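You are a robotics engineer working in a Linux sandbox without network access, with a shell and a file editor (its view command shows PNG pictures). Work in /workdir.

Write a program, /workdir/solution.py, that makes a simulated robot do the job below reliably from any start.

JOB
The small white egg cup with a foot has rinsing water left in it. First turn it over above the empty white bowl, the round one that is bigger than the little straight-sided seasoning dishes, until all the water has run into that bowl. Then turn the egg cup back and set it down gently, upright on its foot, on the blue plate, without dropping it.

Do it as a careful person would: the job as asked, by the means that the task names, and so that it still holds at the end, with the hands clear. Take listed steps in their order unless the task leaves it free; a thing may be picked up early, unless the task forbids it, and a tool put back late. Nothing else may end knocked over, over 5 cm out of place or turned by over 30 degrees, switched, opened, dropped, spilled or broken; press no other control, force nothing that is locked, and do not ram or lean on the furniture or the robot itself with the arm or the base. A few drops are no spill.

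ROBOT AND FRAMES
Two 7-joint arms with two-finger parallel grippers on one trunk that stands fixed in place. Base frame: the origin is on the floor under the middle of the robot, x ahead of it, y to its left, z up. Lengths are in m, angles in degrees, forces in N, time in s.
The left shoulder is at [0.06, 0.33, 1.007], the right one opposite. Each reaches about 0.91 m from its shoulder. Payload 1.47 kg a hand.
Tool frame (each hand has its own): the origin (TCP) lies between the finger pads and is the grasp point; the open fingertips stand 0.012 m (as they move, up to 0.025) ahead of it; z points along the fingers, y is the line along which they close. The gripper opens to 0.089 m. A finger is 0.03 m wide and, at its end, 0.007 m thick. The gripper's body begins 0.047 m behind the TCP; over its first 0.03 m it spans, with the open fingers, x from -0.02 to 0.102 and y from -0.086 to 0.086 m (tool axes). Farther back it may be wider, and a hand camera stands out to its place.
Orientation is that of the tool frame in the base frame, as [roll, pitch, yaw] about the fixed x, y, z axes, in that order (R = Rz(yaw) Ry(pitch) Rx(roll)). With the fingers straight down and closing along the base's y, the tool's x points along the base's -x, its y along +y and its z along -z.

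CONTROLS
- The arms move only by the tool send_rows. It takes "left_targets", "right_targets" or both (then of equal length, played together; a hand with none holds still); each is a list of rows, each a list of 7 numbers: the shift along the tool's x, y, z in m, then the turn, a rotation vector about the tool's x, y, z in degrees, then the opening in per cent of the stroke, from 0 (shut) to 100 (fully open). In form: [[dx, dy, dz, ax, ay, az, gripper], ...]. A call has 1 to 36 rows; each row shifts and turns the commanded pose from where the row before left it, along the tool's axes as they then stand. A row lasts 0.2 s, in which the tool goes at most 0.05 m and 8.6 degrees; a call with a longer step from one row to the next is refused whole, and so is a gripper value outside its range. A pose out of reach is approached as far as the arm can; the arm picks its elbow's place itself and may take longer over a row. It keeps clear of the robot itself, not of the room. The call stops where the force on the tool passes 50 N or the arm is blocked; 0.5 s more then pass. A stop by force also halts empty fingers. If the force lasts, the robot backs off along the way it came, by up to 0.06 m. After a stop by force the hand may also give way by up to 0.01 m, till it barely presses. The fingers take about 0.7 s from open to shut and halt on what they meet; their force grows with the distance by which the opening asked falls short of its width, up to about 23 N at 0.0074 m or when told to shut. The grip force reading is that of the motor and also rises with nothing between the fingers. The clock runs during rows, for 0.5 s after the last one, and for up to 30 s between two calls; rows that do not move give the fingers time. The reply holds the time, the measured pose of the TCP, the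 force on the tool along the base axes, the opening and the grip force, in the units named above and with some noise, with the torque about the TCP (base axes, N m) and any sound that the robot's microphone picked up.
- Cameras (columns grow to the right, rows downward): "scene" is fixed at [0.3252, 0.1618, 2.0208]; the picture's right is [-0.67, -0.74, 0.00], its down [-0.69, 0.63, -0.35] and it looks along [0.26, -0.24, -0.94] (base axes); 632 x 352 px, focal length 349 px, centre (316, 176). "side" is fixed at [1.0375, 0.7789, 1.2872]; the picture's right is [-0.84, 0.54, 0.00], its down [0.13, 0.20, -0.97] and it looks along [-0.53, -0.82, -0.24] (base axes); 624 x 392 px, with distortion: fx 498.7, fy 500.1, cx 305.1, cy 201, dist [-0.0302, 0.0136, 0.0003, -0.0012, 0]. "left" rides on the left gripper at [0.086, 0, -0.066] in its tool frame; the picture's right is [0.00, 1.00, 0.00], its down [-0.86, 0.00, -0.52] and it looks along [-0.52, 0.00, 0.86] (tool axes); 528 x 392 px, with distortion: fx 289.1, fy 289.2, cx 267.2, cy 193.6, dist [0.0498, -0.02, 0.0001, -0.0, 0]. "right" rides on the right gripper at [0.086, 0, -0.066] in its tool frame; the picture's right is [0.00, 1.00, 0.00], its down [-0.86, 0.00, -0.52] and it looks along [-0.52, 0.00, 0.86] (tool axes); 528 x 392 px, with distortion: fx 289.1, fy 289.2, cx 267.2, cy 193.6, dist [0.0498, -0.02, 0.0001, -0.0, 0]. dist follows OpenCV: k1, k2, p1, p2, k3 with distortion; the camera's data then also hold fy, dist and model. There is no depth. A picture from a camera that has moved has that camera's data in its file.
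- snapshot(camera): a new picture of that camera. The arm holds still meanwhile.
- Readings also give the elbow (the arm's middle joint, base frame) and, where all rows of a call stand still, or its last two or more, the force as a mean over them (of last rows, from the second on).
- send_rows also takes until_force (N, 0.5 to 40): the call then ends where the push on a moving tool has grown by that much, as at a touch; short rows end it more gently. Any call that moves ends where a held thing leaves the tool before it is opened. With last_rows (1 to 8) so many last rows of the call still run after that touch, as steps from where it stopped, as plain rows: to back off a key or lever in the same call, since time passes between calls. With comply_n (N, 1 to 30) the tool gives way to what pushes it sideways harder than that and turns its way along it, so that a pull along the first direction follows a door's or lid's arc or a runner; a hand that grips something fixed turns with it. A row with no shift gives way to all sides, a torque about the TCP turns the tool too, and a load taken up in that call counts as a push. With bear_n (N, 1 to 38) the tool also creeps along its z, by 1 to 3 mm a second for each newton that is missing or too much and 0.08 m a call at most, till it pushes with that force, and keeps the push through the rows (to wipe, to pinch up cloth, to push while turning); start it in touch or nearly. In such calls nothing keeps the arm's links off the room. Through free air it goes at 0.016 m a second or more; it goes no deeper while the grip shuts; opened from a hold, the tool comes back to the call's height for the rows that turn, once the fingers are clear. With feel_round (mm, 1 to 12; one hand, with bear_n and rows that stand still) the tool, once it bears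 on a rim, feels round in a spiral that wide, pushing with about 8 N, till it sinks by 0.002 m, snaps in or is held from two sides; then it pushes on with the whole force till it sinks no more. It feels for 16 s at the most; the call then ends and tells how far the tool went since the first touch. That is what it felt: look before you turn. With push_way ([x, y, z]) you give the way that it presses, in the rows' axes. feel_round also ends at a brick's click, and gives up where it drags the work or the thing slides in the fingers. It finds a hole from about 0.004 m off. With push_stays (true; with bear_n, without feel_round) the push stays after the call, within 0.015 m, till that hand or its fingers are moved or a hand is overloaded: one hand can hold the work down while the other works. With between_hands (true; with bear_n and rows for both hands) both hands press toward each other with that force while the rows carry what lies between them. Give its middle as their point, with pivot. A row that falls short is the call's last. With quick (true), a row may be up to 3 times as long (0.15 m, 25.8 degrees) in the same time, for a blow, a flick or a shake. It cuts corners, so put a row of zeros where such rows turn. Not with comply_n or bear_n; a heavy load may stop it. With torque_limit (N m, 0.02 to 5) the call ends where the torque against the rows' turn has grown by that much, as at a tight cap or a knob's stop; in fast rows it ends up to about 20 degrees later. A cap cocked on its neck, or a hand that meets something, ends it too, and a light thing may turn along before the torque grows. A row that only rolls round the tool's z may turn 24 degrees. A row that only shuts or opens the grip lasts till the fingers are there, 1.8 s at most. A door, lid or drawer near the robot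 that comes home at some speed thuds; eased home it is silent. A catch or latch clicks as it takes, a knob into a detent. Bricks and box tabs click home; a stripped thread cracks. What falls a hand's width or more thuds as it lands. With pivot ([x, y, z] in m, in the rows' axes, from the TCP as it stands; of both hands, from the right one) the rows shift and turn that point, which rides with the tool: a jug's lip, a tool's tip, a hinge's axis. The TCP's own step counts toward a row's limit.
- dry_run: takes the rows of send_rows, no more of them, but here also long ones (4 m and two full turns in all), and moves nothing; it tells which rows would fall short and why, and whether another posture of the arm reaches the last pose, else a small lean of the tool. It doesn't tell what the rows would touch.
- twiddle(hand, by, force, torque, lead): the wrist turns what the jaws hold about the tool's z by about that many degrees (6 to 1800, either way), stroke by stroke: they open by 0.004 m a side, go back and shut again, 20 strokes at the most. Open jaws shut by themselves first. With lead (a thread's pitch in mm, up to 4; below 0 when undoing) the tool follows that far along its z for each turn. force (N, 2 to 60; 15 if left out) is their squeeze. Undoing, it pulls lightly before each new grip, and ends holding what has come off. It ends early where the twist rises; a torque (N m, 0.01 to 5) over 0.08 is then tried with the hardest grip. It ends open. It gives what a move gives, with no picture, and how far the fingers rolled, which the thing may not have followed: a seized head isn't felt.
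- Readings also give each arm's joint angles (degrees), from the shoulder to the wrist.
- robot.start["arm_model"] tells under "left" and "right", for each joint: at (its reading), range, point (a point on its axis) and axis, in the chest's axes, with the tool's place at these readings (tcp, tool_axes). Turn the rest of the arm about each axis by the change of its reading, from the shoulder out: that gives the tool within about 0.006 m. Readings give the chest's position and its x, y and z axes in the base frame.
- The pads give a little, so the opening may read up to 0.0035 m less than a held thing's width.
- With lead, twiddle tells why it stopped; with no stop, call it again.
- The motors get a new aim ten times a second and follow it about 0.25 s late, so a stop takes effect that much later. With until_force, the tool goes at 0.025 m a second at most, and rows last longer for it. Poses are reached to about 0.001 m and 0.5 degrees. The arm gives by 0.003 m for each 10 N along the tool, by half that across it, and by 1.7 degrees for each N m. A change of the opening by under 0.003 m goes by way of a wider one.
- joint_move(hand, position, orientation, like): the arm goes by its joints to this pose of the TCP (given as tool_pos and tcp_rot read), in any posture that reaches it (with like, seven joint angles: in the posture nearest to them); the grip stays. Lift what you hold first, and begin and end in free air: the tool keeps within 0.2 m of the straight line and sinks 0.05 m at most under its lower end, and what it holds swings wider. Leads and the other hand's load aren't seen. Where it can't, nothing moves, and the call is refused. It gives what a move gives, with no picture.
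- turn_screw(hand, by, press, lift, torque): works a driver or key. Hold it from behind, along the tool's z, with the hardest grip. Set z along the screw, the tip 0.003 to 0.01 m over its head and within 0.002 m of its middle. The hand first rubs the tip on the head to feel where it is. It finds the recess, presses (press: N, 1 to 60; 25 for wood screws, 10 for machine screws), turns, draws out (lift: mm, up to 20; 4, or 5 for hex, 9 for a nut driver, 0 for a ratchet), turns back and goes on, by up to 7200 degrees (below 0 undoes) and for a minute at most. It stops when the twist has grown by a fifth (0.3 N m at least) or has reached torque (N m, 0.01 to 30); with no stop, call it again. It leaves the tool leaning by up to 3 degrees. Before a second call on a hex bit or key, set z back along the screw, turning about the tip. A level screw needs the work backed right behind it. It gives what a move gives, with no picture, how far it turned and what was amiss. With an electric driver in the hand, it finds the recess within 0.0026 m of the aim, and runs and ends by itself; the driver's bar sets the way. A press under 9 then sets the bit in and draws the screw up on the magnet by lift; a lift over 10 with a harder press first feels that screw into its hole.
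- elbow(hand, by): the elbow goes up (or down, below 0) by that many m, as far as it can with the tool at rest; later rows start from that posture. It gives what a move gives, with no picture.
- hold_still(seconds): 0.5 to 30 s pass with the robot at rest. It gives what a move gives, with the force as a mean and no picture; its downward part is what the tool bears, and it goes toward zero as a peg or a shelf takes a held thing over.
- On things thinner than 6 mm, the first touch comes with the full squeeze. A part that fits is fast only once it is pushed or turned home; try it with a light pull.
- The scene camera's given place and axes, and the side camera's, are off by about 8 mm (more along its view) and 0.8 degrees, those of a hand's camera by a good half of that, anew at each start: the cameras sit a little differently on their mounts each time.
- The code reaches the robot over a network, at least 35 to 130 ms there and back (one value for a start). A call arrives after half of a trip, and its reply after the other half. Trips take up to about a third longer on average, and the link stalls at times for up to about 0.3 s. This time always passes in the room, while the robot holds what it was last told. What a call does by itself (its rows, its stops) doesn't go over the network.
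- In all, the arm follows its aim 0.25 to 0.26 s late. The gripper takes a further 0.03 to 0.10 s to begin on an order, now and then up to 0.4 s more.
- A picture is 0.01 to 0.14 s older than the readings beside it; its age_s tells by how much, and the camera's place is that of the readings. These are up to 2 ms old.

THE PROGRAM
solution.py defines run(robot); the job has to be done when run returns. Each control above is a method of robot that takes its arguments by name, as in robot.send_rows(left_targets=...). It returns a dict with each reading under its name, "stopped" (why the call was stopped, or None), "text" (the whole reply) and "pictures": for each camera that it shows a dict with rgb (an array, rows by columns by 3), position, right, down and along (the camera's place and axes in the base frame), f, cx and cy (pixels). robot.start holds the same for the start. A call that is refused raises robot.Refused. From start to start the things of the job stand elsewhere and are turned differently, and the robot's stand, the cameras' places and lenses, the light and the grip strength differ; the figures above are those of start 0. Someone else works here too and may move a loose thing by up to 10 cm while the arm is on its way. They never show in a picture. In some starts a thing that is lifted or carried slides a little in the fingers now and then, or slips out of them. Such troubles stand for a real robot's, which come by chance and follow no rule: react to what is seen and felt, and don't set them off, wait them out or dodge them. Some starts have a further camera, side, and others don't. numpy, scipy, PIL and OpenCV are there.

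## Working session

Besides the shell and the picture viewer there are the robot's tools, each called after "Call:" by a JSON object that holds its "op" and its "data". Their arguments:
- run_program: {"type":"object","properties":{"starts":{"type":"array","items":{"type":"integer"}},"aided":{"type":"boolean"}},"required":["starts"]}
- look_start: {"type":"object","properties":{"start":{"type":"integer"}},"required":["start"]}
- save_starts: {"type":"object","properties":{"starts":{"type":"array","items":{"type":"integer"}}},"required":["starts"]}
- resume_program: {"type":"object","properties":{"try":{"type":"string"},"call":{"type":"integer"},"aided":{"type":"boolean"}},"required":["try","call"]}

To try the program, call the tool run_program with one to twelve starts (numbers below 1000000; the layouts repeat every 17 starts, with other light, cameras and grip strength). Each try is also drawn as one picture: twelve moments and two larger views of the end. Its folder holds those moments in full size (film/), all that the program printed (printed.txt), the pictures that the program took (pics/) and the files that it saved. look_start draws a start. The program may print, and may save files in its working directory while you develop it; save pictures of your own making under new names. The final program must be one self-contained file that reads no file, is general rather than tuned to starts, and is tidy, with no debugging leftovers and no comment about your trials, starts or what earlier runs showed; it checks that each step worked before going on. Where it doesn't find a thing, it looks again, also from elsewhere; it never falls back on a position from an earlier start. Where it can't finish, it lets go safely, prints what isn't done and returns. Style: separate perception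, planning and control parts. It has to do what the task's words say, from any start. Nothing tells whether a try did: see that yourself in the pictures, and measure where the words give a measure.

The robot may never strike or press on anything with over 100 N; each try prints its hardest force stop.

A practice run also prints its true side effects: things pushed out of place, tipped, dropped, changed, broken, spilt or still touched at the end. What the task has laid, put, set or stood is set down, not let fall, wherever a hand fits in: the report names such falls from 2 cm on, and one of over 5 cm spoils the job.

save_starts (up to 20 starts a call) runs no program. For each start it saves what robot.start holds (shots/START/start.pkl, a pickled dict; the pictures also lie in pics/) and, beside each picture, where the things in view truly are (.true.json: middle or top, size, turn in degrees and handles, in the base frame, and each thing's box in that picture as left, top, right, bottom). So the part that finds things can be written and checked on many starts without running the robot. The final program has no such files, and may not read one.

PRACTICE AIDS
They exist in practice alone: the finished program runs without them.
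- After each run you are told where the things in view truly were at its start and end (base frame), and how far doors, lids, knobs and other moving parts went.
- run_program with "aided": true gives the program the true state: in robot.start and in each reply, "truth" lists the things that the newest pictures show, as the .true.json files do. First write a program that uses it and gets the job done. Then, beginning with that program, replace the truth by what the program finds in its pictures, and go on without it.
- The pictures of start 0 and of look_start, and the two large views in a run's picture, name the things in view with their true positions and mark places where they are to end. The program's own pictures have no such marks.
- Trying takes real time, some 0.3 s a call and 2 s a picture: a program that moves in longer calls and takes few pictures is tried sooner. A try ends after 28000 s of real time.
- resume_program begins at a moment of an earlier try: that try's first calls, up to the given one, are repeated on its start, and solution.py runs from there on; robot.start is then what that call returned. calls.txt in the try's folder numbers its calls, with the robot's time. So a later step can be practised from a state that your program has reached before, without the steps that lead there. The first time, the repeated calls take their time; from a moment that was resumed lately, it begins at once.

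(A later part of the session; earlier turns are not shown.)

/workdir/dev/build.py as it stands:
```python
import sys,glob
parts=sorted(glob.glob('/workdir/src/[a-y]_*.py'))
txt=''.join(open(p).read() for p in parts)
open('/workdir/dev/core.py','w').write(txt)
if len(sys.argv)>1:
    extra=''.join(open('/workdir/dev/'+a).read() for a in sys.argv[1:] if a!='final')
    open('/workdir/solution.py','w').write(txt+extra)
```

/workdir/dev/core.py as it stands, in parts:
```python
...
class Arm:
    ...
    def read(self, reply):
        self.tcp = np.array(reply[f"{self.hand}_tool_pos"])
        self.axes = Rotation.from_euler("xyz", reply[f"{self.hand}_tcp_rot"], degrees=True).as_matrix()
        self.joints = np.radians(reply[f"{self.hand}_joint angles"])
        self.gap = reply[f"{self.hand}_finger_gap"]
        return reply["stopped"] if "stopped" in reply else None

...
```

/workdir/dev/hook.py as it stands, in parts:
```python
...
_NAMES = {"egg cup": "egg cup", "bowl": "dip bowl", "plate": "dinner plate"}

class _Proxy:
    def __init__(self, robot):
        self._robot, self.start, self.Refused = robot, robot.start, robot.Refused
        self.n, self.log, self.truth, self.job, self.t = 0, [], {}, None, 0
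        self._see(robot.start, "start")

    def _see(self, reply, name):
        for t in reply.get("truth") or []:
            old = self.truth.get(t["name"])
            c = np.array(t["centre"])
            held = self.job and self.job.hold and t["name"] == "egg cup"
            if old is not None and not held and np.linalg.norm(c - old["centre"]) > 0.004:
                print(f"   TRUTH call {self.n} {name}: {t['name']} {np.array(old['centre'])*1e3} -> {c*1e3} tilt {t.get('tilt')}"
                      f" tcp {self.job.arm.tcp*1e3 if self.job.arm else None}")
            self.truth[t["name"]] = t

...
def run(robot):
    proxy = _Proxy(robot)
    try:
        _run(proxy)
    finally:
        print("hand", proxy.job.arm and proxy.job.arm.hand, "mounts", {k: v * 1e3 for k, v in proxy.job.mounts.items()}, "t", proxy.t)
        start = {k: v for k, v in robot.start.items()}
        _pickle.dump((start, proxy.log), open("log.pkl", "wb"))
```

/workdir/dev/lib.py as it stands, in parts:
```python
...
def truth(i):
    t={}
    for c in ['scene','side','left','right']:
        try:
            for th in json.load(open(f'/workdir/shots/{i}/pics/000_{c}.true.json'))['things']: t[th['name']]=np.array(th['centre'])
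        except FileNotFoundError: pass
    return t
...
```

Call:
{"op": "run_program", "data": {"starts": [0,15], "aided": true}}

```text
start 0: the program ran to its end; ended at 72 s after 51 calls; force stops 0; side effects: none; picture: runs/008_start0/film.png
truly, at the start (base frame, m): egg cup middle [0.654, -0.078, 0.931], turned 21.0 degrees; dip bowl middle [0.692, -0.36, 0.927], turned 20.0 degrees; dinner plate middle [0.665, 0.244, 0.912], turned -167.0 degrees
truly, at the end (base frame, m): egg cup middle [0.664, 0.243, 0.937], turned 42.0 degrees; dip bowl middle [0.692, -0.36, 0.927], turned 20.0 degrees; dinner plate middle [0.665, 0.244, 0.912], turned -167.0 degrees; kitchen scale tare button middle [0.884, 0.31, 0.919], slid to -0.0 (shut 0.0, open 0.002)
truly, parts that move: top drawer slides from 0 (shut) to 475 (open) mm: 0 at the start, 0 to 0 on the way, 0 at the end; kitchen scale tare button slides from 0 (shut) to 2 (open) mm: -0 at the start, -0 to -0 on the way, -0 at the end; second drawer slides from 0 (shut) to 475 (open) mm: 0 at the start, 0 to 0 on the way, 0 at the end
"}
 41  65.7 touch stopped in row 13 (right hand): the force on the tool change [-0.8  0.3  0.4]
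   TRUTH call 42 snapshot: roasted tomato [995. -30. 926.] -> [940.   2. 925.] tilt 0 tcp [664.8 243.9 955.4]
   TRUTH call 42 snapshot: roasted tomato [940.   2. 925.] -> [942. -62. 925.] tilt 0 tcp [664.8 243.9 955.4]
   TRUTH call 42 snapshot: roasted tomato [942. -62. 925.] -> [995. -30. 926.] tilt 0 tcp [664.8 243.9 955.4]
 42  65.7 hold gap 49.4 mid [-27.6   0.   23.2] swing 32.3 sup 0.62 | true mid [-16.5   0.1   8.2] tilt 0 nominal 0.2
   TRUTH call 43 send_rows: roasted tomato [995. -30. 926.] -> [940.   2. 925.] tilt 0 tcp [664.8 243.9 955.4]
   TRUTH call 43 send_rows: roasted tomato [940.   2. 925.] -> [942. -62. 925.] tilt 0 tcp [664.8 243.9 955.4]
   TRUTH call 43 send_rows: roasted tomato [942. -62. 925.] -> [995. -30. 926.] tilt 0 tcp [664.8 243.9 955.4]
   TRUTH call 44 send_rows: roasted tomato [995. -30. 926.] -> [940.   2. 925.] tilt 0 tcp [664.7 243.8 955.3]
   TRUTH call 44 send_rows: roasted tomato [940.   2. 925.] -> [942. -62. 925.] tilt 0 tcp [664.7 243.8 955.3]
   TRUTH call 44 send_rows: roasted tomato [942. -62. 925.] -> [995. -30. 926.] tilt 0 tcp [664.7 243.8 955.3]
   TRUTH call 45 snapshot: roasted tomato [995. -30. 926.] -> [940.   2. 925.] tilt 0 tcp [611.8 193.6 997.9]
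   TRUTH call 45 snapshot: roasted tomato [940.   2. 925.] -> [942. -62. 925.] tilt 0 tcp [611.8 193.6 997.9]
   TRUTH call 46 snapshot: roasted tomato [942. -62. 925.] -> [940.   2. 925.] tilt 0 tcp [611.8 193.6 997.9]
   TRUTH call 46 snapshot: roasted tomato [940.   2. 925.] -> [942. -62. 925.] tilt 0 tcp [611.8 193.6 997.9]
   TRUTH call 46 snapshot: roasted tomato [942. -62. 925.] -> [995. -30. 926.] tilt 0 tcp [611.8 193.6 997.9]
   TRUTH call 47 snapshot: roasted tomato [995. -30. 926.] -> [940.   2. 925.] tilt 0 tcp [611.8 193.6 997.9]
   TRUTH call 47 snapshot: roasted tomato [940.   2. 925.] -> [942. -62. 925.] tilt 0 tcp [611.8 193.6 997.9]
   TRUTH call 47 snapshot: roasted tomato [942. -62. 925.] -> [995. -30. 926.] tilt 0 tcp [611.8 193.6 997.9]
 47  68.9 look egg cup  ev 0.86 [-0.7 -0.1]
 51  71.5 look egg cup  ev 1.01 [-0.5 -0.5]
 51  71.5 look bowl     ev 0.75 [ 2.6 -5.6]
 51  71.5 look plate    ev 1.62 [-0.3 -0.6]
Done: the egg cup is emptied into the bowl and stands on the plate.
hand right mounts {'scene': array([-7. ,  8.7,  0. ]), 'right': array([ 2.2, -3.4, -9.9]), 'left': array([ 1. ,  0.8, -2.9]), 'side': array([6.6, 7.7, 0. ])} t 71.5

start 15: the program ran to its end; ended at 101 s after 83 calls; force stops 0; side effects: none; picture: runs/008_start15/film.png
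truly, at the start (base frame, m): egg cup middle [0.819, -0.182, 0.931], turned 162.0 degrees; dip bowl middle [0.759, -0.347, 0.927], turned -143.0 degrees; dinner plate middle [0.744, 0.337, 0.912], turned -178.0 degrees
truly, at the end (base frame, m): egg cup middle [0.747, 0.34, 0.937], turned -158.0 degrees; dip bowl middle [0.759, -0.347, 0.927], turned -143.0 degrees; dinner plate middle [0.744, 0.337, 0.912], turned -178.0 degrees; kitchen scale tare button middle [0.934, 0.31, 0.919], slid to -0.0 (shut 0.0, open 0.002); kitchen scale middle [1.02, 0.365, 0.909], turned -90.0 degrees
truly, parts that move: top drawer slides from 0 (shut) to 475 (open) mm: 0 at the start, 0 to 0 on the way, 0 at the end; second drawer slides from 0 (shut) to 475 (open) mm: 0 at the start, 0 to 0 on the way, 0 at the end; kitchen scale tare button slides from 0 (shut) to 2 (open) mm: -0 at the start, -0 to -0 on the way, -0 at the end
d tomato [992. -62. 925.] -> [990.   2. 925.] tilt 0 tcp [ 753.3  -60.5 1019.7]
   TRUTH call 63 snapshot: roasted tomato [990.   2. 925.] -> [1045.  -30.  926.] tilt 0 tcp [ 753.3  -60.5 1019.7]
 63  83.8 hold gap 49.0 mid [-29.7  -0.5  25.8] swing 28.7 sup 0.57 | true mid [-13.7  -0.1  11.6] tilt 1 nominal 0.3
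   TRUTH call 64 snapshot: roasted tomato [1045.  -30.  926.] -> [992. -62. 925.] tilt 0 tcp [ 753.3  -60.5 1019.7]
   TRUTH call 64 snapshot: roasted tomato [992. -62. 925.] -> [990.   2. 925.] tilt 0 tcp [ 753.3  -60.5 1019.7]
   TRUTH call 64 snapshot: roasted tomato [990.   2. 925.] -> [1045.  -30.  926.] tilt 0 tcp [ 753.3  -60.5 1019.7]
   TRUTH call 65 snapshot: roasted tomato [1045.  -30.  926.] -> [992. -62. 925.] tilt 0 tcp [ 753.3  -60.5 1019.7]
   TRUTH call 65 snapshot: roasted tomato [992. -62. 925.] -> [990.   2. 925.] tilt 0 tcp [ 753.3  -60.5 1019.7]
   TRUTH call 65 snapshot: roasted tomato [990.   2. 925.] -> [1045.  -30.  926.] tilt 0 tcp [ 753.3  -60.5 1019.7]
   TRUTH call 66 snapshot: roasted tomato [1045.  -30.  926.] -> [992. -62. 925.] tilt 0 tcp [ 753.3  -60.5 1019.7]
   TRUTH call 66 snapshot: roasted tomato [992. -62. 925.] -> [990.   2. 925.] tilt 0 tcp [ 753.3  -60.5 1019.7]
   TRUTH call 66 snapshot: roasted tomato [990.   2. 925.] -> [1045.  -30.  926.] tilt 0 tcp [ 753.3  -60.5 1019.7]
 66  83.8 look plate    ev 1.15 [0.3 4.2]
   TRUTH call 67 send_rows: roasted tomato [1045.  -30.  926.] -> [990.   2. 925.] tilt 0 tcp [ 753.3  -60.5 1019.7]
 68  89.5 hold gap 49.0 mid [-29.8  -0.8  26.8] swing 29.6 sup 0.50 | true mid [-13.9   0.8  10.7] tilt 1 nominal 0.2
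 71  89.5 look plate    ev 1.30 [-1.1  2.3]
   call 73 send_rows t=95.0: {'stopped': "stopped in row 14 (left hand): the force on the tool changed by as much as was asked; the commanded pose now lies on the row's line, as far along as the tool got"}
 73  95.0 touch stopped in row 14 (left hand): the force on the tool changed [ 1.2  0.7 -0.3]
 74  95.0 hold gap 49.0 mid [-29.5  -0.8  25.2] swing 27.0 sup 0.53 | true mid [-13.9   0.1  11.4] tilt 0 nominal 0.1
 79  98.2 look egg cup  ev 1.05 [-0.9  1.2]
 83 100.5 look egg cup  ev 1.12 [-1.6  2.2]
 83 100.5 look bowl     ev 0.78 [-2.9  4.8]
 83 100.5 look plate    ev 1.82 [-1.2  4.3]
Done: the egg cup is emptied into the bowl and stands on the plate.
hand left mounts {'scene': array([-1.5, -4.4,  0. ]), 'right': array([ 3.8,  0.1, -5. ]), 'left': array([0.7, 1. , 6.8]), 'side': array([  4.5, -13.5,   0. ])} t 100.5
```

```bash
cd /workdir; python3 - <<'EOF'
p='dev/hook.py';s=open(p).read()
s=s.replace('''            old = self.truth.get(t["name"])
''','''            if t["name"] not in _NAMES.values():
                continue
            old = self.truth.get(t["name"])
''')
s=s.replace('''

class _Proxy:''','''_lines = []
_print = print


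def print(*a):
    _lines.append(" ".join(str(x) for x in a))
    if _lines[-1].startswith(("Setback", "Done", "Not")):
        _print(*a)


class _Proxy:''')
s=s.replace('''        start = {k''','''        open("notes.txt", "w").write("\\n".join(_lines) + "\\n")
        start = {k''')
open(p,'w').write(s)
EOF
python3 dev/build.py hook.py; grep -v tomato runs/008_start0/printed.txt
```

```text
  5  10.9 look egg cup  ev 0.48 [-0.1 -0. ]
  5  10.9 look bowl     ev 0.96 [ 1.9 -1.9]
  5  10.9 look plate    ev 1.71 [-1.5 -2.4]
  9  13.6 look egg cup  ev 0.60 [0.9 0.9]
  9  13.6 look bowl     ev 0.73 [ 2.9 -5.8]
  9  13.6 look plate    ev 1.43 [-2.2 -3.2]
 11  16.4 open gap 88.6 mid [-15.3   0.3   5.8] swing 27.5 sup 0.97 | true mid [-16.6   0.2   6.6] tilt 0 nominal 0.0
 13  18.4 hold gap 49.4 mid [-28.3  -0.   22. ] swing 30.9 sup 0.53 | true mid [-16.7  -0.    7.4] tilt 0 nominal 0.1
 15  20.9 hold gap 49.4 mid [-20.    0.2   9.6] swing 28.8 sup 0.57 | true mid [-16.5  -0.4   7.2] tilt 0 nominal 0.1
 18  20.9 look bowl     ev 0.66 [ 2.8 -5.8]
 18  20.9 look plate    ev 1.48 [-2.1 -2.5]
 20  28.0 hold gap 49.4 mid [-31.2   0.2  25. ] swing 28.2 sup 0.60 | true mid [-17.   -0.4   7.6] tilt 0 nominal 0.2
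 22  30.3 hold gap 49.4 mid [-30.1   0.1  26.1] swing 33.0 sup 0.58 | true mid [-16.    0.4   7.3] tilt 18 nominal 18.3
 25  30.3 look bowl     ev 0.73 [-0.4 -0.5]
 29  43.9 hold gap 49.4 mid [-19.5   0.5   9.5] swing 27.9 sup 0.57 | true mid [-16.3  -0.4   7.7] tilt 165 nominal 165.2
 31  52.1 hold gap 49.4 mid [-28.    0.6  22.9] swing 31.3 sup 0.62 | true mid [-16.2   0.7   7.4] tilt 1 nominal 0.2
 34  52.1 look plate    ev 1.25 [-2.7 -4.4]
 36  60.0 hold gap 49.4 mid [-29.1  -0.4  22.6] swing 31.9 sup 0.60 | true mid [-17.4  -0.2   7.3] tilt 1 nominal 0.2
 39  60.0 look plate    ev 1.41 [ 0.6 -0.4]
   call 41 send_rows t=65.7: {'stopped': "stopped in row 13 (right hand): the force on the tool changed by as much as was asked; the commanded pose now lies on the row's line, as far along as the tool got"}
 41  65.7 touch stopped in row 13 (right hand): the force on the tool change [-0.8  0.3  0.4]
 42  65.7 hold gap 49.4 mid [-27.6   0.   23.2] swing 32.3 sup 0.62 | true mid [-16.5   0.1   8.2] tilt 0 nominal 0.2
 47  68.9 look egg cup  ev 0.86 [-0.7 -0.1]
 51  71.5 look egg cup  ev 1.01 [-0.5 -0.5]
 51  71.5 look bowl     ev 0.75 [ 2.6 -5.6]
 51  71.5 look plate    ev 1.62 [-0.3 -0.6]
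Done: the egg cup is emptied into the bowl and stands on the plate.
hand right mounts {'scene': array([-7. ,  8.7,  0. ]), 'right': array([ 2.2, -3.4, -9.9]), 'left': array([ 1. ,  0.8, -2.9]), 'side': array([6.6, 7.7, 0. ])} t 71.5
```

Call:
{"op": "run_program", "data": {"starts": [1,2,3,5,6,7,8,9,10,11], "aided": true}}

```text
start 1: the program ran to its end; ended at 71 s after 53 calls; force stops 0; side effects: none; picture: runs/009_start1/film.png
truly, at the start (base frame, m): egg cup middle [0.635, -0.12, 0.931], turned 154.0 degrees; dip bowl middle [0.715, 0.025, 0.927], turned -171.0 degrees; dinner plate middle [0.72, 0.305, 0.912], turned 1.0 degrees
truly, at the end (base frame, m): egg cup middle [0.721, 0.302, 0.937], turned 175.0 degrees; dip bowl middle [0.715, 0.025, 0.927], turned -171.0 degrees; dinner plate middle [0.72, 0.305, 0.912], turned 1.0 degrees; kitchen scale tare button middle [0.934, 0.36, 0.919], slid to -0.0 (shut 0.0, open 0.002)
truly, parts that move: top drawer slides from 0 (shut) to 475 (open) mm: 0 at the start, 0 to 0 on the way, 0 at the end; kitchen scale tare button slides from 0 (shut) to 2 (open) mm: -0 at the start, -0 to -0 on the way, -0 at the end
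Done: the egg cup is emptied into the bowl and stands on the plate.

start 2: the program ran to its end; ended at 71 s after 53 calls; force stops 0; side effects: none; picture: runs/009_start2/film.png
truly, at the start (base frame, m): egg cup middle [0.681, -0.048, 0.931], turned 72.0 degrees; dip bowl middle [0.638, -0.204, 0.927], turned -123.0 degrees; dinner plate middle [0.661, 0.244, 0.912], turned 85.0 degrees
truly, at the end (base frame, m): egg cup middle [0.661, 0.244, 0.937], turned 119.0 degrees; dip bowl middle [0.638, -0.204, 0.927], turned -123.0 degrees; dinner plate middle [0.661, 0.244, 0.912], turned 85.0 degrees; kitchen scale tare button middle [0.884, 0.31, 0.919], slid to -0.0 (shut 0.0, open 0.002)
truly, parts that move: kitchen scale tare button slides from 0 (shut) to 2 (open) mm: -0 at the start, -0 to -0 on the way, -0 at the end; top drawer slides from 0 (shut) to 475 (open) mm: 0 at the start, 0 to 0 on the way, 0 at the end
Done: the egg cup is emptied into the bowl and stands on the plate.

start 3: the program ran to its end; ended at 66 s after 51 calls; force stops 0; side effects: none; picture: runs/009_start3/film.png
truly, at the start (base frame, m): egg cup middle [0.588, -0.056, 0.931], turned -89.0 degrees; dip bowl middle [0.584, -0.243, 0.927], turned -94.0 degrees; dinner plate middle [0.601, 0.294, 0.912], turned -176.0 degrees
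truly, at the end (base frame, m): egg cup middle [0.6, 0.295, 0.937], turned -69.0 degrees; dip bowl middle [0.584, -0.243, 0.927], turned -94.0 degrees; dinner plate middle [0.601, 0.294, 0.912], turned -176.0 degrees; kitchen scale tare button middle [0.834, 0.26, 0.919], slid to -0.0 (shut 0.0, open 0.002)
truly, parts that move: kitchen scale tare button slides from 0 (shut) to 2 (open) mm: -0 at the start, -0 to -0 on the way, -0 at the end; top drawer slides from 0 (shut) to 475 (open) mm: 0 at the start, 0 to 0 on the way, 0 at the end
Done: the egg cup is emptied into the bowl and stands on the plate.

start 5: the program ran to its end; ended at 69 s after 51 calls; force stops 0; side effects: none; picture: runs/009_start5/film.png
truly, at the start (base frame, m): egg cup middle [0.801, -0.038, 0.931], turned -119.0 degrees; dip bowl middle [0.646, -0.289, 0.927], turned -22.0 degrees; dinner plate middle [0.71, 0.16, 0.912], turned -90.0 degrees
truly, at the end (base frame, m): egg cup middle [0.708, 0.161, 0.937], turned -117.0 degrees; dip bowl middle [0.646, -0.289, 0.927], turned -22.0 degrees; dinner plate middle [0.71, 0.16, 0.912], turned -90.0 degrees; kitchen scale tare button middle [0.884, 0.26, 0.919], slid to -0.0 (shut 0.0, open 0.002); roasted tomato middle [0.94, -0.048, 0.925], turned -20.0 degrees; spoon middle [0.94, 0.075, 0.909], turned -2.0 degrees; tongs middle [0.986, 0.185, 0.915], turned 2.0 degrees
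truly, parts that move: kitchen scale tare button slides from 0 (shut) to 2 (open) mm: -0 at the start, -0 to -0 on the way, -0 at the end; top drawer slides from 0 (shut) to 475 (open) mm: 0 at the start, 0 to 0 on the way, 0 at the end
Done: the egg cup is emptied into the bowl and stands on the plate.

start 6: the program ran to its end; ended at 70 s after 53 calls; force stops 0; side effects: none; picture: runs/009_start6/film.png
truly, at the start (base frame, m): egg cup middle [0.584, -0.214, 0.931], turned -103.0 degrees; dip bowl middle [0.729, -0.157, 0.927], turned 155.0 degrees; dinner plate middle [0.682, 0.304, 0.912], turned 82.0 degrees
truly, at the end (base frame, m): egg cup middle [0.683, 0.304, 0.937], turned -26.0 degrees; dip bowl middle [0.729, -0.157, 0.927], turned 156.0 degrees; dinner plate middle [0.682, 0.304, 0.912], turned 82.0 degrees; kitchen scale tare button middle [0.884, 0.31, 0.919], slid to -0.0 (shut 0.0, open 0.002)
truly, parts that move: top drawer slides from 0 (shut) to 475 (open) mm: 0 at the start, 0 to 0 on the way, 0 at the end; second drawer slides from 0 (shut) to 475 (open) mm: 0 at the start, 0 to 0 on the way, 0 at the end; kitchen scale tare button slides from 0 (shut) to 2 (open) mm: -0 at the start, -0 to -0 on the way, -0 at the end
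Done: the egg cup is emptied into the bowl and stands on the plate.

start 7: the program ran to its end; ended at 73 s after 53 calls; force stops 0; side effects: none; picture: runs/009_start7/film.png
truly, at the start (base frame, m): egg cup middle [0.563, -0.144, 0.931], turned 98.0 degrees; dip bowl middle [0.646, -0.403, 0.927], turned 162.0 degrees; dinner plate middle [0.601, 0.16, 0.912], turned -92.0 degrees
truly, at the end (base frame, m): egg cup middle [0.601, 0.159, 0.937], turned 150.0 degrees; dip bowl middle [0.646, -0.403, 0.927], turned 162.0 degrees; dinner plate middle [0.601, 0.16, 0.912], turned -92.0 degrees; kitchen scale tare button middle [0.834, 0.31, 0.919], slid to -0.0 (shut 0.0, open 0.002)
truly, parts that move: top drawer slides from 0 (shut) to 475 (open) mm: 0 at the start, 0 to 0 on the way, 0 at the end; second drawer slides from 0 (shut) to 475 (open) mm: 0 at the start, 0 to 0 on the way, 0 at the end; kitchen scale tare button slides from 0 (shut) to 2 (open) mm: -0 at the start, -0 to -0 on the way, -0 at the end; left cupboard door turns from 0 (shut) to 108 (open) degrees: 0 at the start, 0 to 0 on the way, 0 at the end
Done: the egg cup is emptied into the bowl and stands on the plate.

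start 8: the program ran to its end; ended at 72 s after 53 calls; force stops 0; side effects: none; picture: runs/009_start8/film.png
truly, at the start (base frame, m): egg cup middle [0.601, -0.071, 0.931], turned 12.0 degrees; dip bowl middle [0.653, -0.212, 0.927], turned 44.0 degrees; dinner plate middle [0.656, 0.279, 0.912], turned 177.0 degrees
truly, at the end (base frame, m): egg cup middle [0.657, 0.279, 0.937], turned 61.0 degrees; dip bowl middle [0.653, -0.212, 0.927], turned 44.0 degrees; dinner plate middle [0.656, 0.279, 0.912], turned 177.0 degrees; kitchen scale tare button middle [0.884, 0.36, 0.919], slid to -0.0 (shut 0.0, open 0.002)
truly, parts that move: top drawer slides from 0 (shut) to 475 (open) mm: 0 at the start, 0 to 0 on the way, 0 at the end; kitchen scale tare button slides from 0 (shut) to 2 (open) mm: -0 at the start, -0 to -0 on the way, -0 at the end
Done: the egg cup is emptied into the bowl and stands on the plate.

start 9: the program ran to its end; ended at 74 s after 51 calls; force stops 0; side effects: none; picture: runs/009_start9/film.png
truly, at the start (base frame, m): egg cup middle [0.588, 0.049, 0.931], turned 10.0 degrees; dip bowl middle [0.655, -0.293, 0.927], turned 169.0 degrees; dinner plate middle [0.71, 0.26, 0.912], turned -90.0 degrees
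truly, at the end (base frame, m): egg cup middle [0.708, 0.262, 0.937], turned 2.0 degrees; dip bowl middle [0.655, -0.293, 0.927], turned 169.0 degrees; dinner plate middle [0.71, 0.26, 0.912], turned -90.0 degrees; kitchen scale tare button middle [0.884, 0.36, 0.919], slid to -0.0 (shut 0.0, open 0.002); roasted tomato middle [0.94, 0.052, 0.925], turned -20.0 degrees; spoon middle [0.94, 0.175, 0.909], turned -2.0 degrees; tongs middle [0.986, 0.285, 0.915], turned 2.0 degrees
truly, parts that move: kitchen scale tare button slides from 0 (shut) to 2 (open) mm: -0 at the start, -0 to -0 on the way, -0 at the end; top drawer slides from 0 (shut) to 475 (open) mm: 0 at the start, 0 to 0 on the way, 0 at the end; second drawer slides from 0 (shut) to 475 (open) mm: 0 at the start, 0 to 0 on the way, 0 at the end
Done: the egg cup is emptied into the bowl and stands on the plate.

start 10: the program ran to its end; ended at 68 s after 51 calls; force stops 0; side effects: none; picture: runs/009_start10/film.png
truly, at the start (base frame, m): egg cup middle [0.663, -0.184, 0.931], turned 92.0 degrees; dip bowl middle [0.745, -0.456, 0.927], turned -105.0 degrees; dinner plate middle [0.738, 0.067, 0.912], turned 86.0 degrees
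truly, at the end (base frame, m): egg cup middle [0.739, 0.065, 0.937], turned 108.0 degrees; dip bowl middle [0.745, -0.456, 0.927], turned -105.0 degrees; dinner plate middle [0.738, 0.067, 0.912], turned 86.0 degrees; roasted tomato middle [0.99, -0.048, 0.925], turned -20.0 degrees; roasted tomato middle [0.992, -0.112, 0.925], turned 35.0 degrees; kitchen scale tare button middle [0.934, 0.26, 0.919], slid to -0.0 (shut 0.0, open 0.002); side plate middle [1.01, -0.08, 0.91], turned -90.0 degrees
truly, parts that move: top drawer slides from 0 (shut) to 475 (open) mm: 0 at the start, 0 to 0 on the way, 0 at the end; second drawer slides from 0 (shut) to 475 (open) mm: 0 at the start, 0 to 0 on the way, 0 at the end; kitchen scale tare button slides from 0 (shut) to 2 (open) mm: -0 at the start, -0 to -0 on the way, -0 at the end
Done: the egg cup is emptied into the bowl and stands on the plate.

start 11: the program ran to its end; ended at 74 s after 51 calls; force stops 0; side effects: none; picture: runs/009_start11/film.png
truly, at the start (base frame, m): egg cup middle [0.659, -0.055, 0.931], turned -144.0 degrees; dip bowl middle [0.67, -0.436, 0.927], turned 30.0 degrees; dinner plate middle [0.664, 0.228, 0.912], turned 101.0 degrees
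truly, at the end (base frame, m): egg cup middle [0.664, 0.228, 0.937], turned -125.0 degrees; dip bowl middle [0.67, -0.436, 0.927], turned 30.0 degrees; dinner plate middle [0.664, 0.228, 0.912], turned 101.0 degrees; kitchen scale tare button middle [0.884, 0.26, 0.919], slid to -0.0 (shut 0.0, open 0.002)
truly, parts that move: kitchen scale tare button slides from 0 (shut) to 2 (open) mm: -0 at the start, -0 to -0 on the way, -0 at the end; top drawer slides from 0 (shut) to 475 (open) mm: 0 at the start, 0 to 0 on the way, 0 at the end; second drawer slides from 0 (shut) to 475 (open) mm: 0 at the start, 0 to 0 on the way, 0 at the end
Done: the egg cup is emptied into the bowl and stands on the plate.
```

```bash
cd /workdir; for r in runs/009_start*; do echo == $r; grep -E "TRUTH|Setback" $r/notes.txt; grep -E "hold|open" $r/notes.txt | sed 's/.*true mid//' | tr -d '\n' | sed 's/nominal/n/g;s/tilt/t/g'; echo; done; cat runs/009_start6/notes.txt
```

```text
== runs/009_start1
 [-16.8  -2.    5.9] t 0 n 0.0 [-16.6  -0.7   6. ] t 1 n 0.4 [-16.   -0.1   6. ] t 0 n 0.1 [-16.8   0.4   5.4] t 0 n 0.1 [-16.3   0.2   6.2] t 18 n 18.1 [-16.   -0.    5.6] t 164 n 164.8 [-17.1  -0.4   6.2] t 1 n 0.1 [-16.1  -0.3   6.2] t 0 n 0.4 [-16.1  -0.3   5.7] t 1 n 0.3
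== runs/009_start10
 [-15.7   1.5   9.2] t 0 n 0.0 [-15.9   0.4   9.7] t 1 n 0.3 [-15.9   0.3   9.8] t 1 n 0.4 [-15.9   0.7   9.8] t 0 n 0.4 [-15.7  -0.4   9.9] t 18 n 18.0 [-15.6   0.6   9.1] t 165 n 165.1 [-15.8   0.2   9.8] t 0 n 0.1 [-15.6   0.    9.8] t 0 n 0.2 [-16.2   0.    9.3] t 0 n 0.2
== runs/009_start11
 [-17.   -0.1   7.5] t 0 n 0.0 [-17.1  -0.4   7.6] t 0 n 0.4 [-16.4  -0.1   7.8] t 0 n 0.1 [-17.2   0.3   7.7] t 1 n 0.4 [-17.4  -0.5   7.5] t 18 n 18.2 [-16.7  -0.6   7.7] t 165 n 165.1 [-17.4  -0.5   7.3] t 1 n 0.1 [-17.   -0.5   8. ] t 0 n 0.1 [-17.1  -0.3   7.5] t 0 n 0.1
== runs/009_start2
 [-16.6  -1.6   8.3] t 0 n 0.0 [-16.1  -0.5   7.8] t 0 n 0.2 [-16.1  -0.3   7.9] t 1 n 0.4 [-16.1  -0.3   8.1] t 0 n 0.4 [-16.   -0.    8.5] t 18 n 18.2 [-16.1  -0.4   7.6] t 165 n 165.2 [-16.4  -0.3   7.2] t 0 n 0.2 [-16.1  -0.3   8.4] t 0 n 0.0 [-16.3  -0.3   8.3] t 0 n 0.0
== runs/009_start3
 [-16.3   1.2   6.4] t 0 n 0.0 [-15.8  -0.4   6.6] t 0 n 0.0 [-15.4  -0.3   6.3] t 0 n 0.1 [-15.7  -0.    7.1] t 0 n 0.3 [-15.   -0.    6.1] t 18 n 18.1 [-15.4  -0.    6.2] t 165 n 164.8 [-15.3  -0.4   6.3] t 1 n 0.2 [-15.8  -0.6   6.6] t 0 n 0.2 [-16.    0.2   6.5] t 0 n 0.2
== runs/009_start5
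 [-13.5   0.3   7.5] t 0 n 0.0 [-12.8  -0.5   7.8] t 0 n 0.2 [-12.3  -0.2   7.9] t 0 n 0.2 [-13.1  -0.6   7.6] t 0 n 0.1 [-13.3  -0.4   7.7] t 18 n 18.4 [-13.   -0.4   7.9] t 164 n 165.0 [-13.   -1.    8.3] t 1 n 0.1 [-12.5  -0.4   7.6] t 0 n 0.4 [-13.4   0.    7.4] t 0 n 0.2
== runs/009_start6
 [-16.4   1.3   8.2] t 0 n 0.0 [-16.8  -0.1   7.8] t 0 n 0.2 [-16.6   0.    7.7] t 0 n 0.2 [-17.1   0.8   8.2] t 0 n 0.4 [-17.2   0.4   8.5] t 18 n 18.2 [-16.3   0.3   8.8] t 165 n 165.0 [-16.4  -0.6   8.3] t 1 n 0.2 [-15.8   0.1   8.2] t 1 n 0.4 [-16.6   0.6   8.9] t 0 n 0.4
== runs/009_start7
 [-15.3   1.4   7.8] t 0 n 0.0 [-14.9  -0.3   7.7] t 0 n 0.3 [-14.8   0.4   7.3] t 1 n 0.2 [-14.6  -0.7   7.3] t 0 n 0.1 [-15.    0.3   7.8] t 18 n 18.0 [-14.5   1.    7.8] t 165 n 164.8 [-15.3  -0.2   7.8] t 1 n 0.0 [-14.1  -0.    8.1] t 1 n 0.1 [-15.3   0.3   7.8] t 0 n 0.1
== runs/009_start8
 [-14.9  -1.7   8.4] t 0 n 0.0 [-14.7  -0.4   8.9] t 1 n 0.5 [-14.3  -1.2   8.8] t 1 n 0.1 [-13.5   0.    9. ] t 1 n 0.2 [-13.1  -0.6   9. ] t 18 n 18.2 [-14.3  -0.8   9. ] t 165 n 165.1 [-14.4  -0.5   8. ] t 2 n 0.5 [-15.1  -0.2   9.2] t 2 n 0.4 [-14.1  -0.3   8.5] t 1 n 0.2
== runs/009_start9
 [-16.2  -1.3   6. ] t 0 n 0.0 [-16.1  -0.6   6.4] t 0 n 0.2 [-15.2  -0.3   6.4] t 1 n 0.3 [-15.8   0.2   6.9] t 0 n 0.1 [-15.2   0.1   6.7] t 18 n 18.4 [-16.1  -0.6   6.7] t 164 n 165.0 [-16.   -0.1   6.6] t 1 n 0.1 [-16.9  -0.4   6.8] t 1 n 0.3 [-16.2  -0.1   6.9] t 1 n 0.1
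  5  12.6 look egg cup  ev 0.72 [-0.4  0.1]
  5  12.6 look bowl     ev 1.44 [0.2 0.3]
  5  12.6 look plate    ev 0.75 [0.3 3.2]
  9  15.0 look egg cup  ev 0.72 [ 1.6 -0.5]
  9  15.0 look bowl     ev 1.24 [0.5 0.3]
  9  15.0 look plate    ev 0.74 [0.3 3.3]
 11  17.4 open gap 88.8 mid [-22.4   0.7  16.6] swing 33.2 sup 0.86 | true mid [-16.4   1.3   8.2] tilt 0 nominal 0.0
 13  19.3 hold gap 49.4 mid [-32.5  -0.5  26.7] swing 29.8 sup 0.57 | true mid [-16.8  -0.1   7.8] tilt 0 nominal 0.2
 15  21.6 hold gap 49.4 mid [-33.1  -0.2  27.4] swing 29.4 sup 0.53 | true mid [-16.6   0.    7.7] tilt 0 nominal 0.2
 18  21.6 look bowl     ev 1.22 [0.7 0.7]
 18  21.6 look plate    ev 0.75 [0.3 3.3]
 20  26.1 hold gap 49.4 mid [-32.6  -0.5  26.1] swing 28.1 sup 0.56 | true mid [-17.1   0.8   8.2] tilt 0 nominal 0.4
 22  28.2 hold gap 49.4 mid [-32.2  -0.5  24.1] swing 25.6 sup 0.53 | true mid [-17.2   0.4   8.5] tilt 18 nominal 18.2
 25  28.2 look bowl     ev 0.74 [0.9 0.3]
 30  43.3 hold gap 49.4 mid [-32.4   0.9  27.7] swing 32.0 sup 0.58 | true mid [-16.3   0.3   8.8] tilt 165 nominal 165.0
 33  52.5 hold gap 49.4 mid [-29.8  -0.5  22.5] swing 27.1 sup 0.57 | true mid [-16.4  -0.6   8.3] tilt 1 nominal 0.2
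 36  52.5 look plate    ev 0.73 [0.3 3.2]
 38  58.9 hold gap 49.4 mid [-29.8  -0.3  24.7] swing 29.0 sup 0.60 | true mid [-15.8   0.1   8.2] tilt 1 nominal 0.4
 41  58.9 look plate    ev 0.97 [1.8 0.7]
   call 43 send_rows t=64.0: {'stopped': "stopped in row 13 (right hand): the force on the tool changed by as much as was asked; the commanded pose now lies on the row's line, as far along as the tool got"}
 43  64.0 touch stopped in row 13 (right hand): the force on the tool change [-0.5  0.2  0.8]
 44  64.0 hold gap 49.4 mid [-30.3  -0.1  25.2] swing 29.3 sup 0.61 | true mid [-16.6   0.6   8.9] tilt 0 nominal 0.4
 49  67.3 look egg cup  ev 0.72 [1.  1.7]
 53  69.3 look egg cup  ev 0.70 [1.8 1.9]
 53  69.3 look bowl     ev 0.77 [-3.6  1.1]
 53  69.3 look plate    ev 1.36 [2.3 0.7]
Done: the egg cup is emptied into the bowl and stands on the plate.
hand right mounts {'scene': array([ 3.8, 15.1,  0. ]), 'right': array([ 3.7, -3.5,  0.9]), 'left': array([ 0.8,  3.1, -2.8]), 'side': array([ 10.5, -25. ,   0. ])} t 69.3
```

View /workdir/runs/009_start6/film.png

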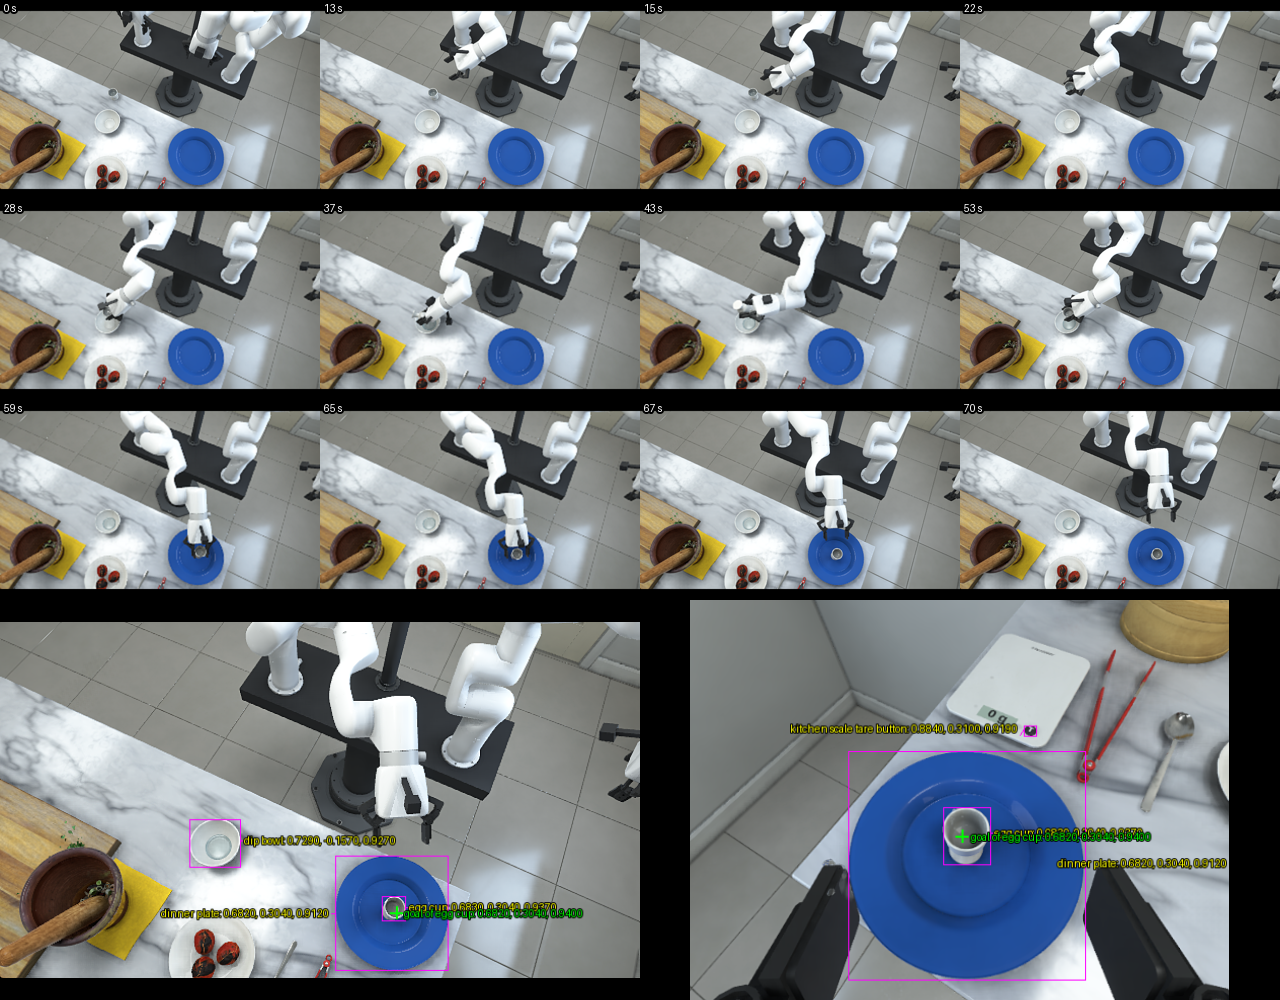

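Call:
{"op": "run_program", "data": {"starts": [12,13,14,16,101,202,303,404,1005,2006,30007,400008], "aided": true}}

```text
start 12: the program ran to its end; ended at 69 s after 51 calls; force stops 0; side effects: none; picture: runs/010_start12/film.png
truly, at the start (base frame, m): egg cup middle [0.63, -0.065, 0.931], turned 111.0 degrees; dip bowl middle [0.724, -0.379, 0.927], turned 37.0 degrees; dinner plate middle [0.672, 0.142, 0.912], turned 101.0 degrees
truly, at the end (base frame, m): egg cup middle [0.675, 0.142, 0.937], turned 124.0 degrees; dip bowl middle [0.724, -0.379, 0.927], turned 37.0 degrees; dinner plate middle [0.672, 0.142, 0.912], turned 101.0 degrees; kitchen scale tare button middle [0.884, 0.26, 0.919], slid to -0.0 (shut 0.0, open 0.002); roasted tomato middle [0.94, -0.048, 0.925], turned -20.0 degrees
truly, parts that move: kitchen scale tare button slides from 0 (shut) to 2 (open) mm: -0 at the start, -0 to -0 on the way, -0 at the end; top drawer slides from 0 (shut) to 475 (open) mm: 0 at the start, 0 to 0 on the way, 0 at the end; second drawer slides from 0 (shut) to 475 (open) mm: 0 at the start, 0 to 0 on the way, 0 at the end
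Done: the egg cup is emptied into the bowl and stands on the plate.

start 13: the program ran to its end; ended at 73 s after 53 calls; force stops 0; side effects: none; picture: runs/010_start13/film.png
truly, at the start (base frame, m): egg cup middle [0.721, -0.056, 0.931], turned -33.0 degrees; dip bowl middle [0.709, -0.228, 0.927], turned 83.0 degrees; dinner plate middle [0.655, 0.323, 0.912], turned 3.0 degrees
truly, at the end (base frame, m): egg cup middle [0.656, 0.323, 0.937], turned 21.0 degrees; dip bowl middle [0.709, -0.228, 0.927], turned 83.0 degrees; dinner plate middle [0.655, 0.323, 0.912], turned 3.0 degrees; kitchen scale tare button middle [0.884, 0.31, 0.919], slid to -0.0 (shut 0.0, open 0.002)
truly, parts that move: kitchen scale tare button slides from 0 (shut) to 2 (open) mm: -0 at the start, -0 to -0 on the way, -0 at the end; top drawer slides from 0 (shut) to 475 (open) mm: 0 at the start, 0 to 0 on the way, 0 at the end
Done: the egg cup is emptied into the bowl and stands on the plate.

start 14: the program ran to its end; ended at 71 s after 51 calls; force stops 0; side effects: none; picture: runs/010_start14/film.png
truly, at the start (base frame, m): egg cup middle [0.75, -0.012, 0.931], turned 169.0 degrees; dip bowl middle [0.67, -0.369, 0.927], turned -130.0 degrees; dinner plate middle [0.667, 0.244, 0.912], turned 4.0 degrees
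truly, at the end (base frame, m): egg cup middle [0.666, 0.244, 0.937], turned 173.0 degrees; dip bowl middle [0.67, -0.369, 0.927], turned -130.0 degrees; dinner plate middle [0.667, 0.244, 0.912], turned 5.0 degrees; kitchen scale tare button middle [0.884, 0.31, 0.919], slid to -0.0 (shut 0.0, open 0.002)
truly, parts that move: kitchen scale tare button slides from 0 (shut) to 2 (open) mm: -0 at the start, -0 to -0 on the way, -0 at the end; top drawer slides from 0 (shut) to 475 (open) mm: 0 at the start, 0 to 0 on the way, 0 at the end; second drawer slides from 0 (shut) to 475 (open) mm: 0 at the start, 0 to 0 on the way, 0 at the end
Done: the egg cup is emptied into the bowl and stands on the plate.

start 16: the program ran to its end; ended at 71 s after 51 calls; force stops 0; side effects: none; picture: runs/010_start16/film.png
truly, at the start (base frame, m): egg cup middle [0.717, -0.087, 0.931], turned 131.0 degrees; dip bowl middle [0.73, -0.416, 0.927], turned -40.0 degrees; dinner plate middle [0.76, 0.21, 0.912], turned -90.0 degrees
truly, at the end (base frame, m): egg cup middle [0.761, 0.21, 0.937], turned 178.0 degrees; dip bowl middle [0.73, -0.416, 0.927], turned -40.0 degrees; dinner plate middle [0.76, 0.21, 0.912], turned -90.0 degrees; kitchen scale tare button middle [0.934, 0.31, 0.919], slid to -0.0 (shut 0.0, open 0.002); roasted tomato middle [0.99, 0.002, 0.925], turned -20.0 degrees; spoon middle [0.99, 0.125, 0.909], turned -2.0 degrees; tongs middle [1.036, 0.235, 0.915], turned 2.0 degrees
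truly, parts that move: top drawer slides from 0 (shut) to 475 (open) mm: 0 at the start, 0 to 0 on the way, 0 at the end; second drawer slides from 0 (shut) to 475 (open) mm: 0 at the start, 0 to 0 on the way, 0 at the end; kitchen scale tare button slides from 0 (shut) to 2 (open) mm: -0 at the start, -0 to -0 on the way, -0 at the end
Done: the egg cup is emptied into the bowl and stands on the plate.

start 101: the program ran to its end; ended at 71 s after 51 calls; force stops 0; side effects: none; picture: runs/010_start101/film.png
truly, at the start (base frame, m): egg cup middle [0.717, -0.087, 0.931], turned 131.0 degrees; dip bowl middle [0.73, -0.416, 0.927], turned -40.0 degrees; dinner plate middle [0.76, 0.21, 0.912], turned -90.0 degrees
truly, at the end (base frame, m): egg cup middle [0.759, 0.21, 0.937], turned 178.0 degrees; dip bowl middle [0.73, -0.416, 0.927], turned -40.0 degrees; dinner plate middle [0.76, 0.21, 0.912], turned -90.0 degrees; kitchen scale tare button middle [0.934, 0.31, 0.919], slid to -0.0 (shut 0.0, open 0.002); roasted tomato middle [0.99, 0.002, 0.925], turned -20.0 degrees; spoon middle [0.99, 0.125, 0.909], turned -2.0 degrees; tongs middle [1.036, 0.235, 0.915], turned 2.0 degrees
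truly, parts that move: top drawer slides from 0 (shut) to 475 (open) mm: 0 at the start, 0 to 0 on the way, 0 at the end; second drawer slides from 0 (shut) to 475 (open) mm: 0 at the start, 0 to 0 on the way, 0 at the end; kitchen scale tare button slides from 0 (shut) to 2 (open) mm: -0 at the start, -0 to -0 on the way, -0 at the end
Done: the egg cup is emptied into the bowl and stands on the plate.

start 202: the program ran to its end; ended at 106 s after 96 calls; force stops 0; side effects: none; picture: runs/010_start202/film.png
truly, at the start (base frame, m): egg cup middle [0.819, -0.182, 0.931], turned 162.0 degrees; dip bowl middle [0.759, -0.347, 0.927], turned -143.0 degrees; dinner plate middle [0.744, 0.337, 0.912], turned -178.0 degrees
truly, at the end (base frame, m): egg cup middle [0.746, 0.336, 0.937], turned -157.0 degrees; dip bowl middle [0.759, -0.347, 0.927], turned -143.0 degrees; dinner plate middle [0.744, 0.337, 0.912], turned -178.0 degrees; kitchen scale tare button middle [0.934, 0.31, 0.919], slid to -0.0 (shut 0.0, open 0.002); kitchen scale middle [1.02, 0.365, 0.909], turned -90.0 degrees
truly, parts that move: top drawer slides from 0 (shut) to 475 (open) mm: 0 at the start, 0 to 0 on the way, 0 at the end; second drawer slides from 0 (shut) to 475 (open) mm: 0 at the start, 0 to 0 on the way, 0 at the end; kitchen scale tare button slides from 0 (shut) to 2 (open) mm: -0 at the start, -0 to -0 on the way, -0 at the end
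Setback: the egg cup has been moved.
Done: the egg cup is emptied into the bowl and stands on the plate.

start 303: the program ran to its end; ended at 71 s after 51 calls; force stops 0; side effects: none; picture: runs/010_start303/film.png
truly, at the start (base frame, m): egg cup middle [0.75, -0.012, 0.931], turned 169.0 degrees; dip bowl middle [0.67, -0.369, 0.927], turned -130.0 degrees; dinner plate middle [0.667, 0.244, 0.912], turned 4.0 degrees
truly, at the end (base frame, m): egg cup middle [0.667, 0.246, 0.937], turned 173.0 degrees; dip bowl middle [0.67, -0.369, 0.927], turned -130.0 degrees; dinner plate middle [0.667, 0.244, 0.912], turned 4.0 degrees; kitchen scale tare button middle [0.884, 0.31, 0.919], slid to -0.0 (shut 0.0, open 0.002)
truly, parts that move: kitchen scale tare button slides from 0 (shut) to 2 (open) mm: -0 at the start, -0 to -0 on the way, -0 at the end; top drawer slides from 0 (shut) to 475 (open) mm: 0 at the start, 0 to 0 on the way, 0 at the end; second drawer slides from 0 (shut) to 475 (open) mm: 0 at the start, 0 to 0 on the way, 0 at the end
Done: the egg cup is emptied into the bowl and stands on the plate.

start 404: the program ran to its end; ended at 71 s after 53 calls; force stops 0; side effects: none; picture: runs/010_start404/film.png
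truly, at the start (base frame, m): egg cup middle [0.721, -0.056, 0.931], turned -33.0 degrees; dip bowl middle [0.709, -0.228, 0.927], turned 83.0 degrees; dinner plate middle [0.655, 0.323, 0.912], turned 3.0 degrees
truly, at the end (base frame, m): egg cup middle [0.656, 0.321, 0.937], turned 21.0 degrees; dip bowl middle [0.709, -0.228, 0.927], turned 83.0 degrees; dinner plate middle [0.655, 0.323, 0.912], turned 3.0 degrees; kitchen scale tare button middle [0.884, 0.31, 0.919], slid to -0.0 (shut 0.0, open 0.002)
truly, parts that move: kitchen scale tare button slides from 0 (shut) to 2 (open) mm: -0 at the start, -0 to -0 on the way, -0 at the end; top drawer slides from 0 (shut) to 475 (open) mm: 0 at the start, 0 to 0 on the way, 0 at the end; second drawer slides from 0 (shut) to 475 (open) mm: 0 at the start, 0 to 0 on the way, 0 at the end
Done: the egg cup is emptied into the bowl and stands on the plate.

start 1005: the program ran to its end; ended at 72 s after 53 calls; force stops 0; side effects: none; picture: runs/010_start1005/film.png
truly, at the start (base frame, m): egg cup middle [0.681, -0.048, 0.931], turned 72.0 degrees; dip bowl middle [0.638, -0.204, 0.927], turned -123.0 degrees; dinner plate middle [0.661, 0.244, 0.912], turned 85.0 degrees
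truly, at the end (base frame, m): egg cup middle [0.662, 0.243, 0.937], turned 119.0 degrees; dip bowl middle [0.638, -0.204, 0.927], turned -123.0 degrees; dinner plate middle [0.661, 0.244, 0.912], turned 85.0 degrees; kitchen scale tare button middle [0.884, 0.31, 0.919], slid to -0.0 (shut 0.0, open 0.002)
truly, parts that move: kitchen scale tare button slides from 0 (shut) to 2 (open) mm: -0 at the start, -0 to -0 on the way, -0 at the end; top drawer slides from 0 (shut) to 475 (open) mm: 0 at the start, 0 to 0 on the way, 0 at the end
Done: the egg cup is emptied into the bowl and stands on the plate.

start 2006: the program ran to its end; ended at 71 s after 51 calls; force stops 0; side effects: none; picture: runs/010_start2006/film.png
truly, at the start (base frame, m): egg cup middle [0.654, -0.078, 0.931], turned 21.0 degrees; dip bowl middle [0.692, -0.36, 0.927], turned 20.0 degrees; dinner plate middle [0.665, 0.244, 0.912], turned -167.0 degrees
truly, at the end (base frame, m): egg cup middle [0.667, 0.244, 0.937], turned 41.0 degrees; dip bowl middle [0.692, -0.36, 0.927], turned 20.0 degrees; dinner plate middle [0.665, 0.244, 0.912], turned -167.0 degrees; kitchen scale tare button middle [0.884, 0.31, 0.919], slid to -0.0 (shut 0.0, open 0.002); roasted tomato middle [0.94, 0.002, 0.925], turned -20.0 degrees
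truly, parts that move: top drawer slides from 0 (shut) to 475 (open) mm: 0 at the start, 0 to 0 on the way, 0 at the end; kitchen scale tare button slides from 0 (shut) to 2 (open) mm: -0 at the start, -0 to -0 on the way, -0 at the end
Done: the egg cup is emptied into the bowl and stands on the plate.

start 30007: the program ran to its end; ended at 69 s after 53 calls; force stops 0; side effects: none; picture: runs/010_start30007/film.png
truly, at the start (base frame, m): egg cup middle [0.681, -0.048, 0.931], turned 72.0 degrees; dip bowl middle [0.638, -0.204, 0.927], turned -123.0 degrees; dinner plate middle [0.661, 0.244, 0.912], turned 85.0 degrees
truly, at the end (base frame, m): egg cup middle [0.661, 0.242, 0.937], turned 121.0 degrees; dip bowl middle [0.638, -0.204, 0.927], turned -123.0 degrees; dinner plate middle [0.661, 0.244, 0.912], turned 85.0 degrees; kitchen scale tare button middle [0.884, 0.31, 0.919], slid to -0.0 (shut 0.0, open 0.002)
truly, parts that move: kitchen scale tare button slides from 0 (shut) to 2 (open) mm: -0 at the start, -0 to -0 on the way, -0 at the end; top drawer slides from 0 (shut) to 475 (open) mm: 0 at the start, 0 to 0 on the way, 0 at the end
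Done: the egg cup is emptied into the bowl and stands on the plate.

start 400008: the program ran to its end; ended at 103 s after 83 calls; force stops 0; side effects: none; picture: runs/010_start400008/film.png
truly, at the start (base frame, m): egg cup middle [0.819, -0.182, 0.931], turned 162.0 degrees; dip bowl middle [0.759, -0.347, 0.927], turned -143.0 degrees; dinner plate middle [0.744, 0.337, 0.912], turned -178.0 degrees
truly, at the end (base frame, m): egg cup middle [0.741, 0.339, 0.937], turned -160.0 degrees; dip bowl middle [0.759, -0.347, 0.927], turned -143.0 degrees; dinner plate middle [0.744, 0.337, 0.912], turned -178.0 degrees; kitchen scale tare button middle [0.934, 0.31, 0.919], slid to -0.0 (shut 0.0, open 0.002)
truly, parts that move: top drawer slides from 0 (shut) to 475 (open) mm: 0 at the start, 0 to 0 on the way, 0 at the end; second drawer slides from 0 (shut) to 475 (open) mm: 0 at the start, 0 to 0 on the way, 0 at the end; kitchen scale tare button slides from 0 (shut) to 2 (open) mm: -0 at the start, -0 to -0 on the way, -0 at the end
Done: the egg cup is emptied into the bowl and stands on the plate.
```

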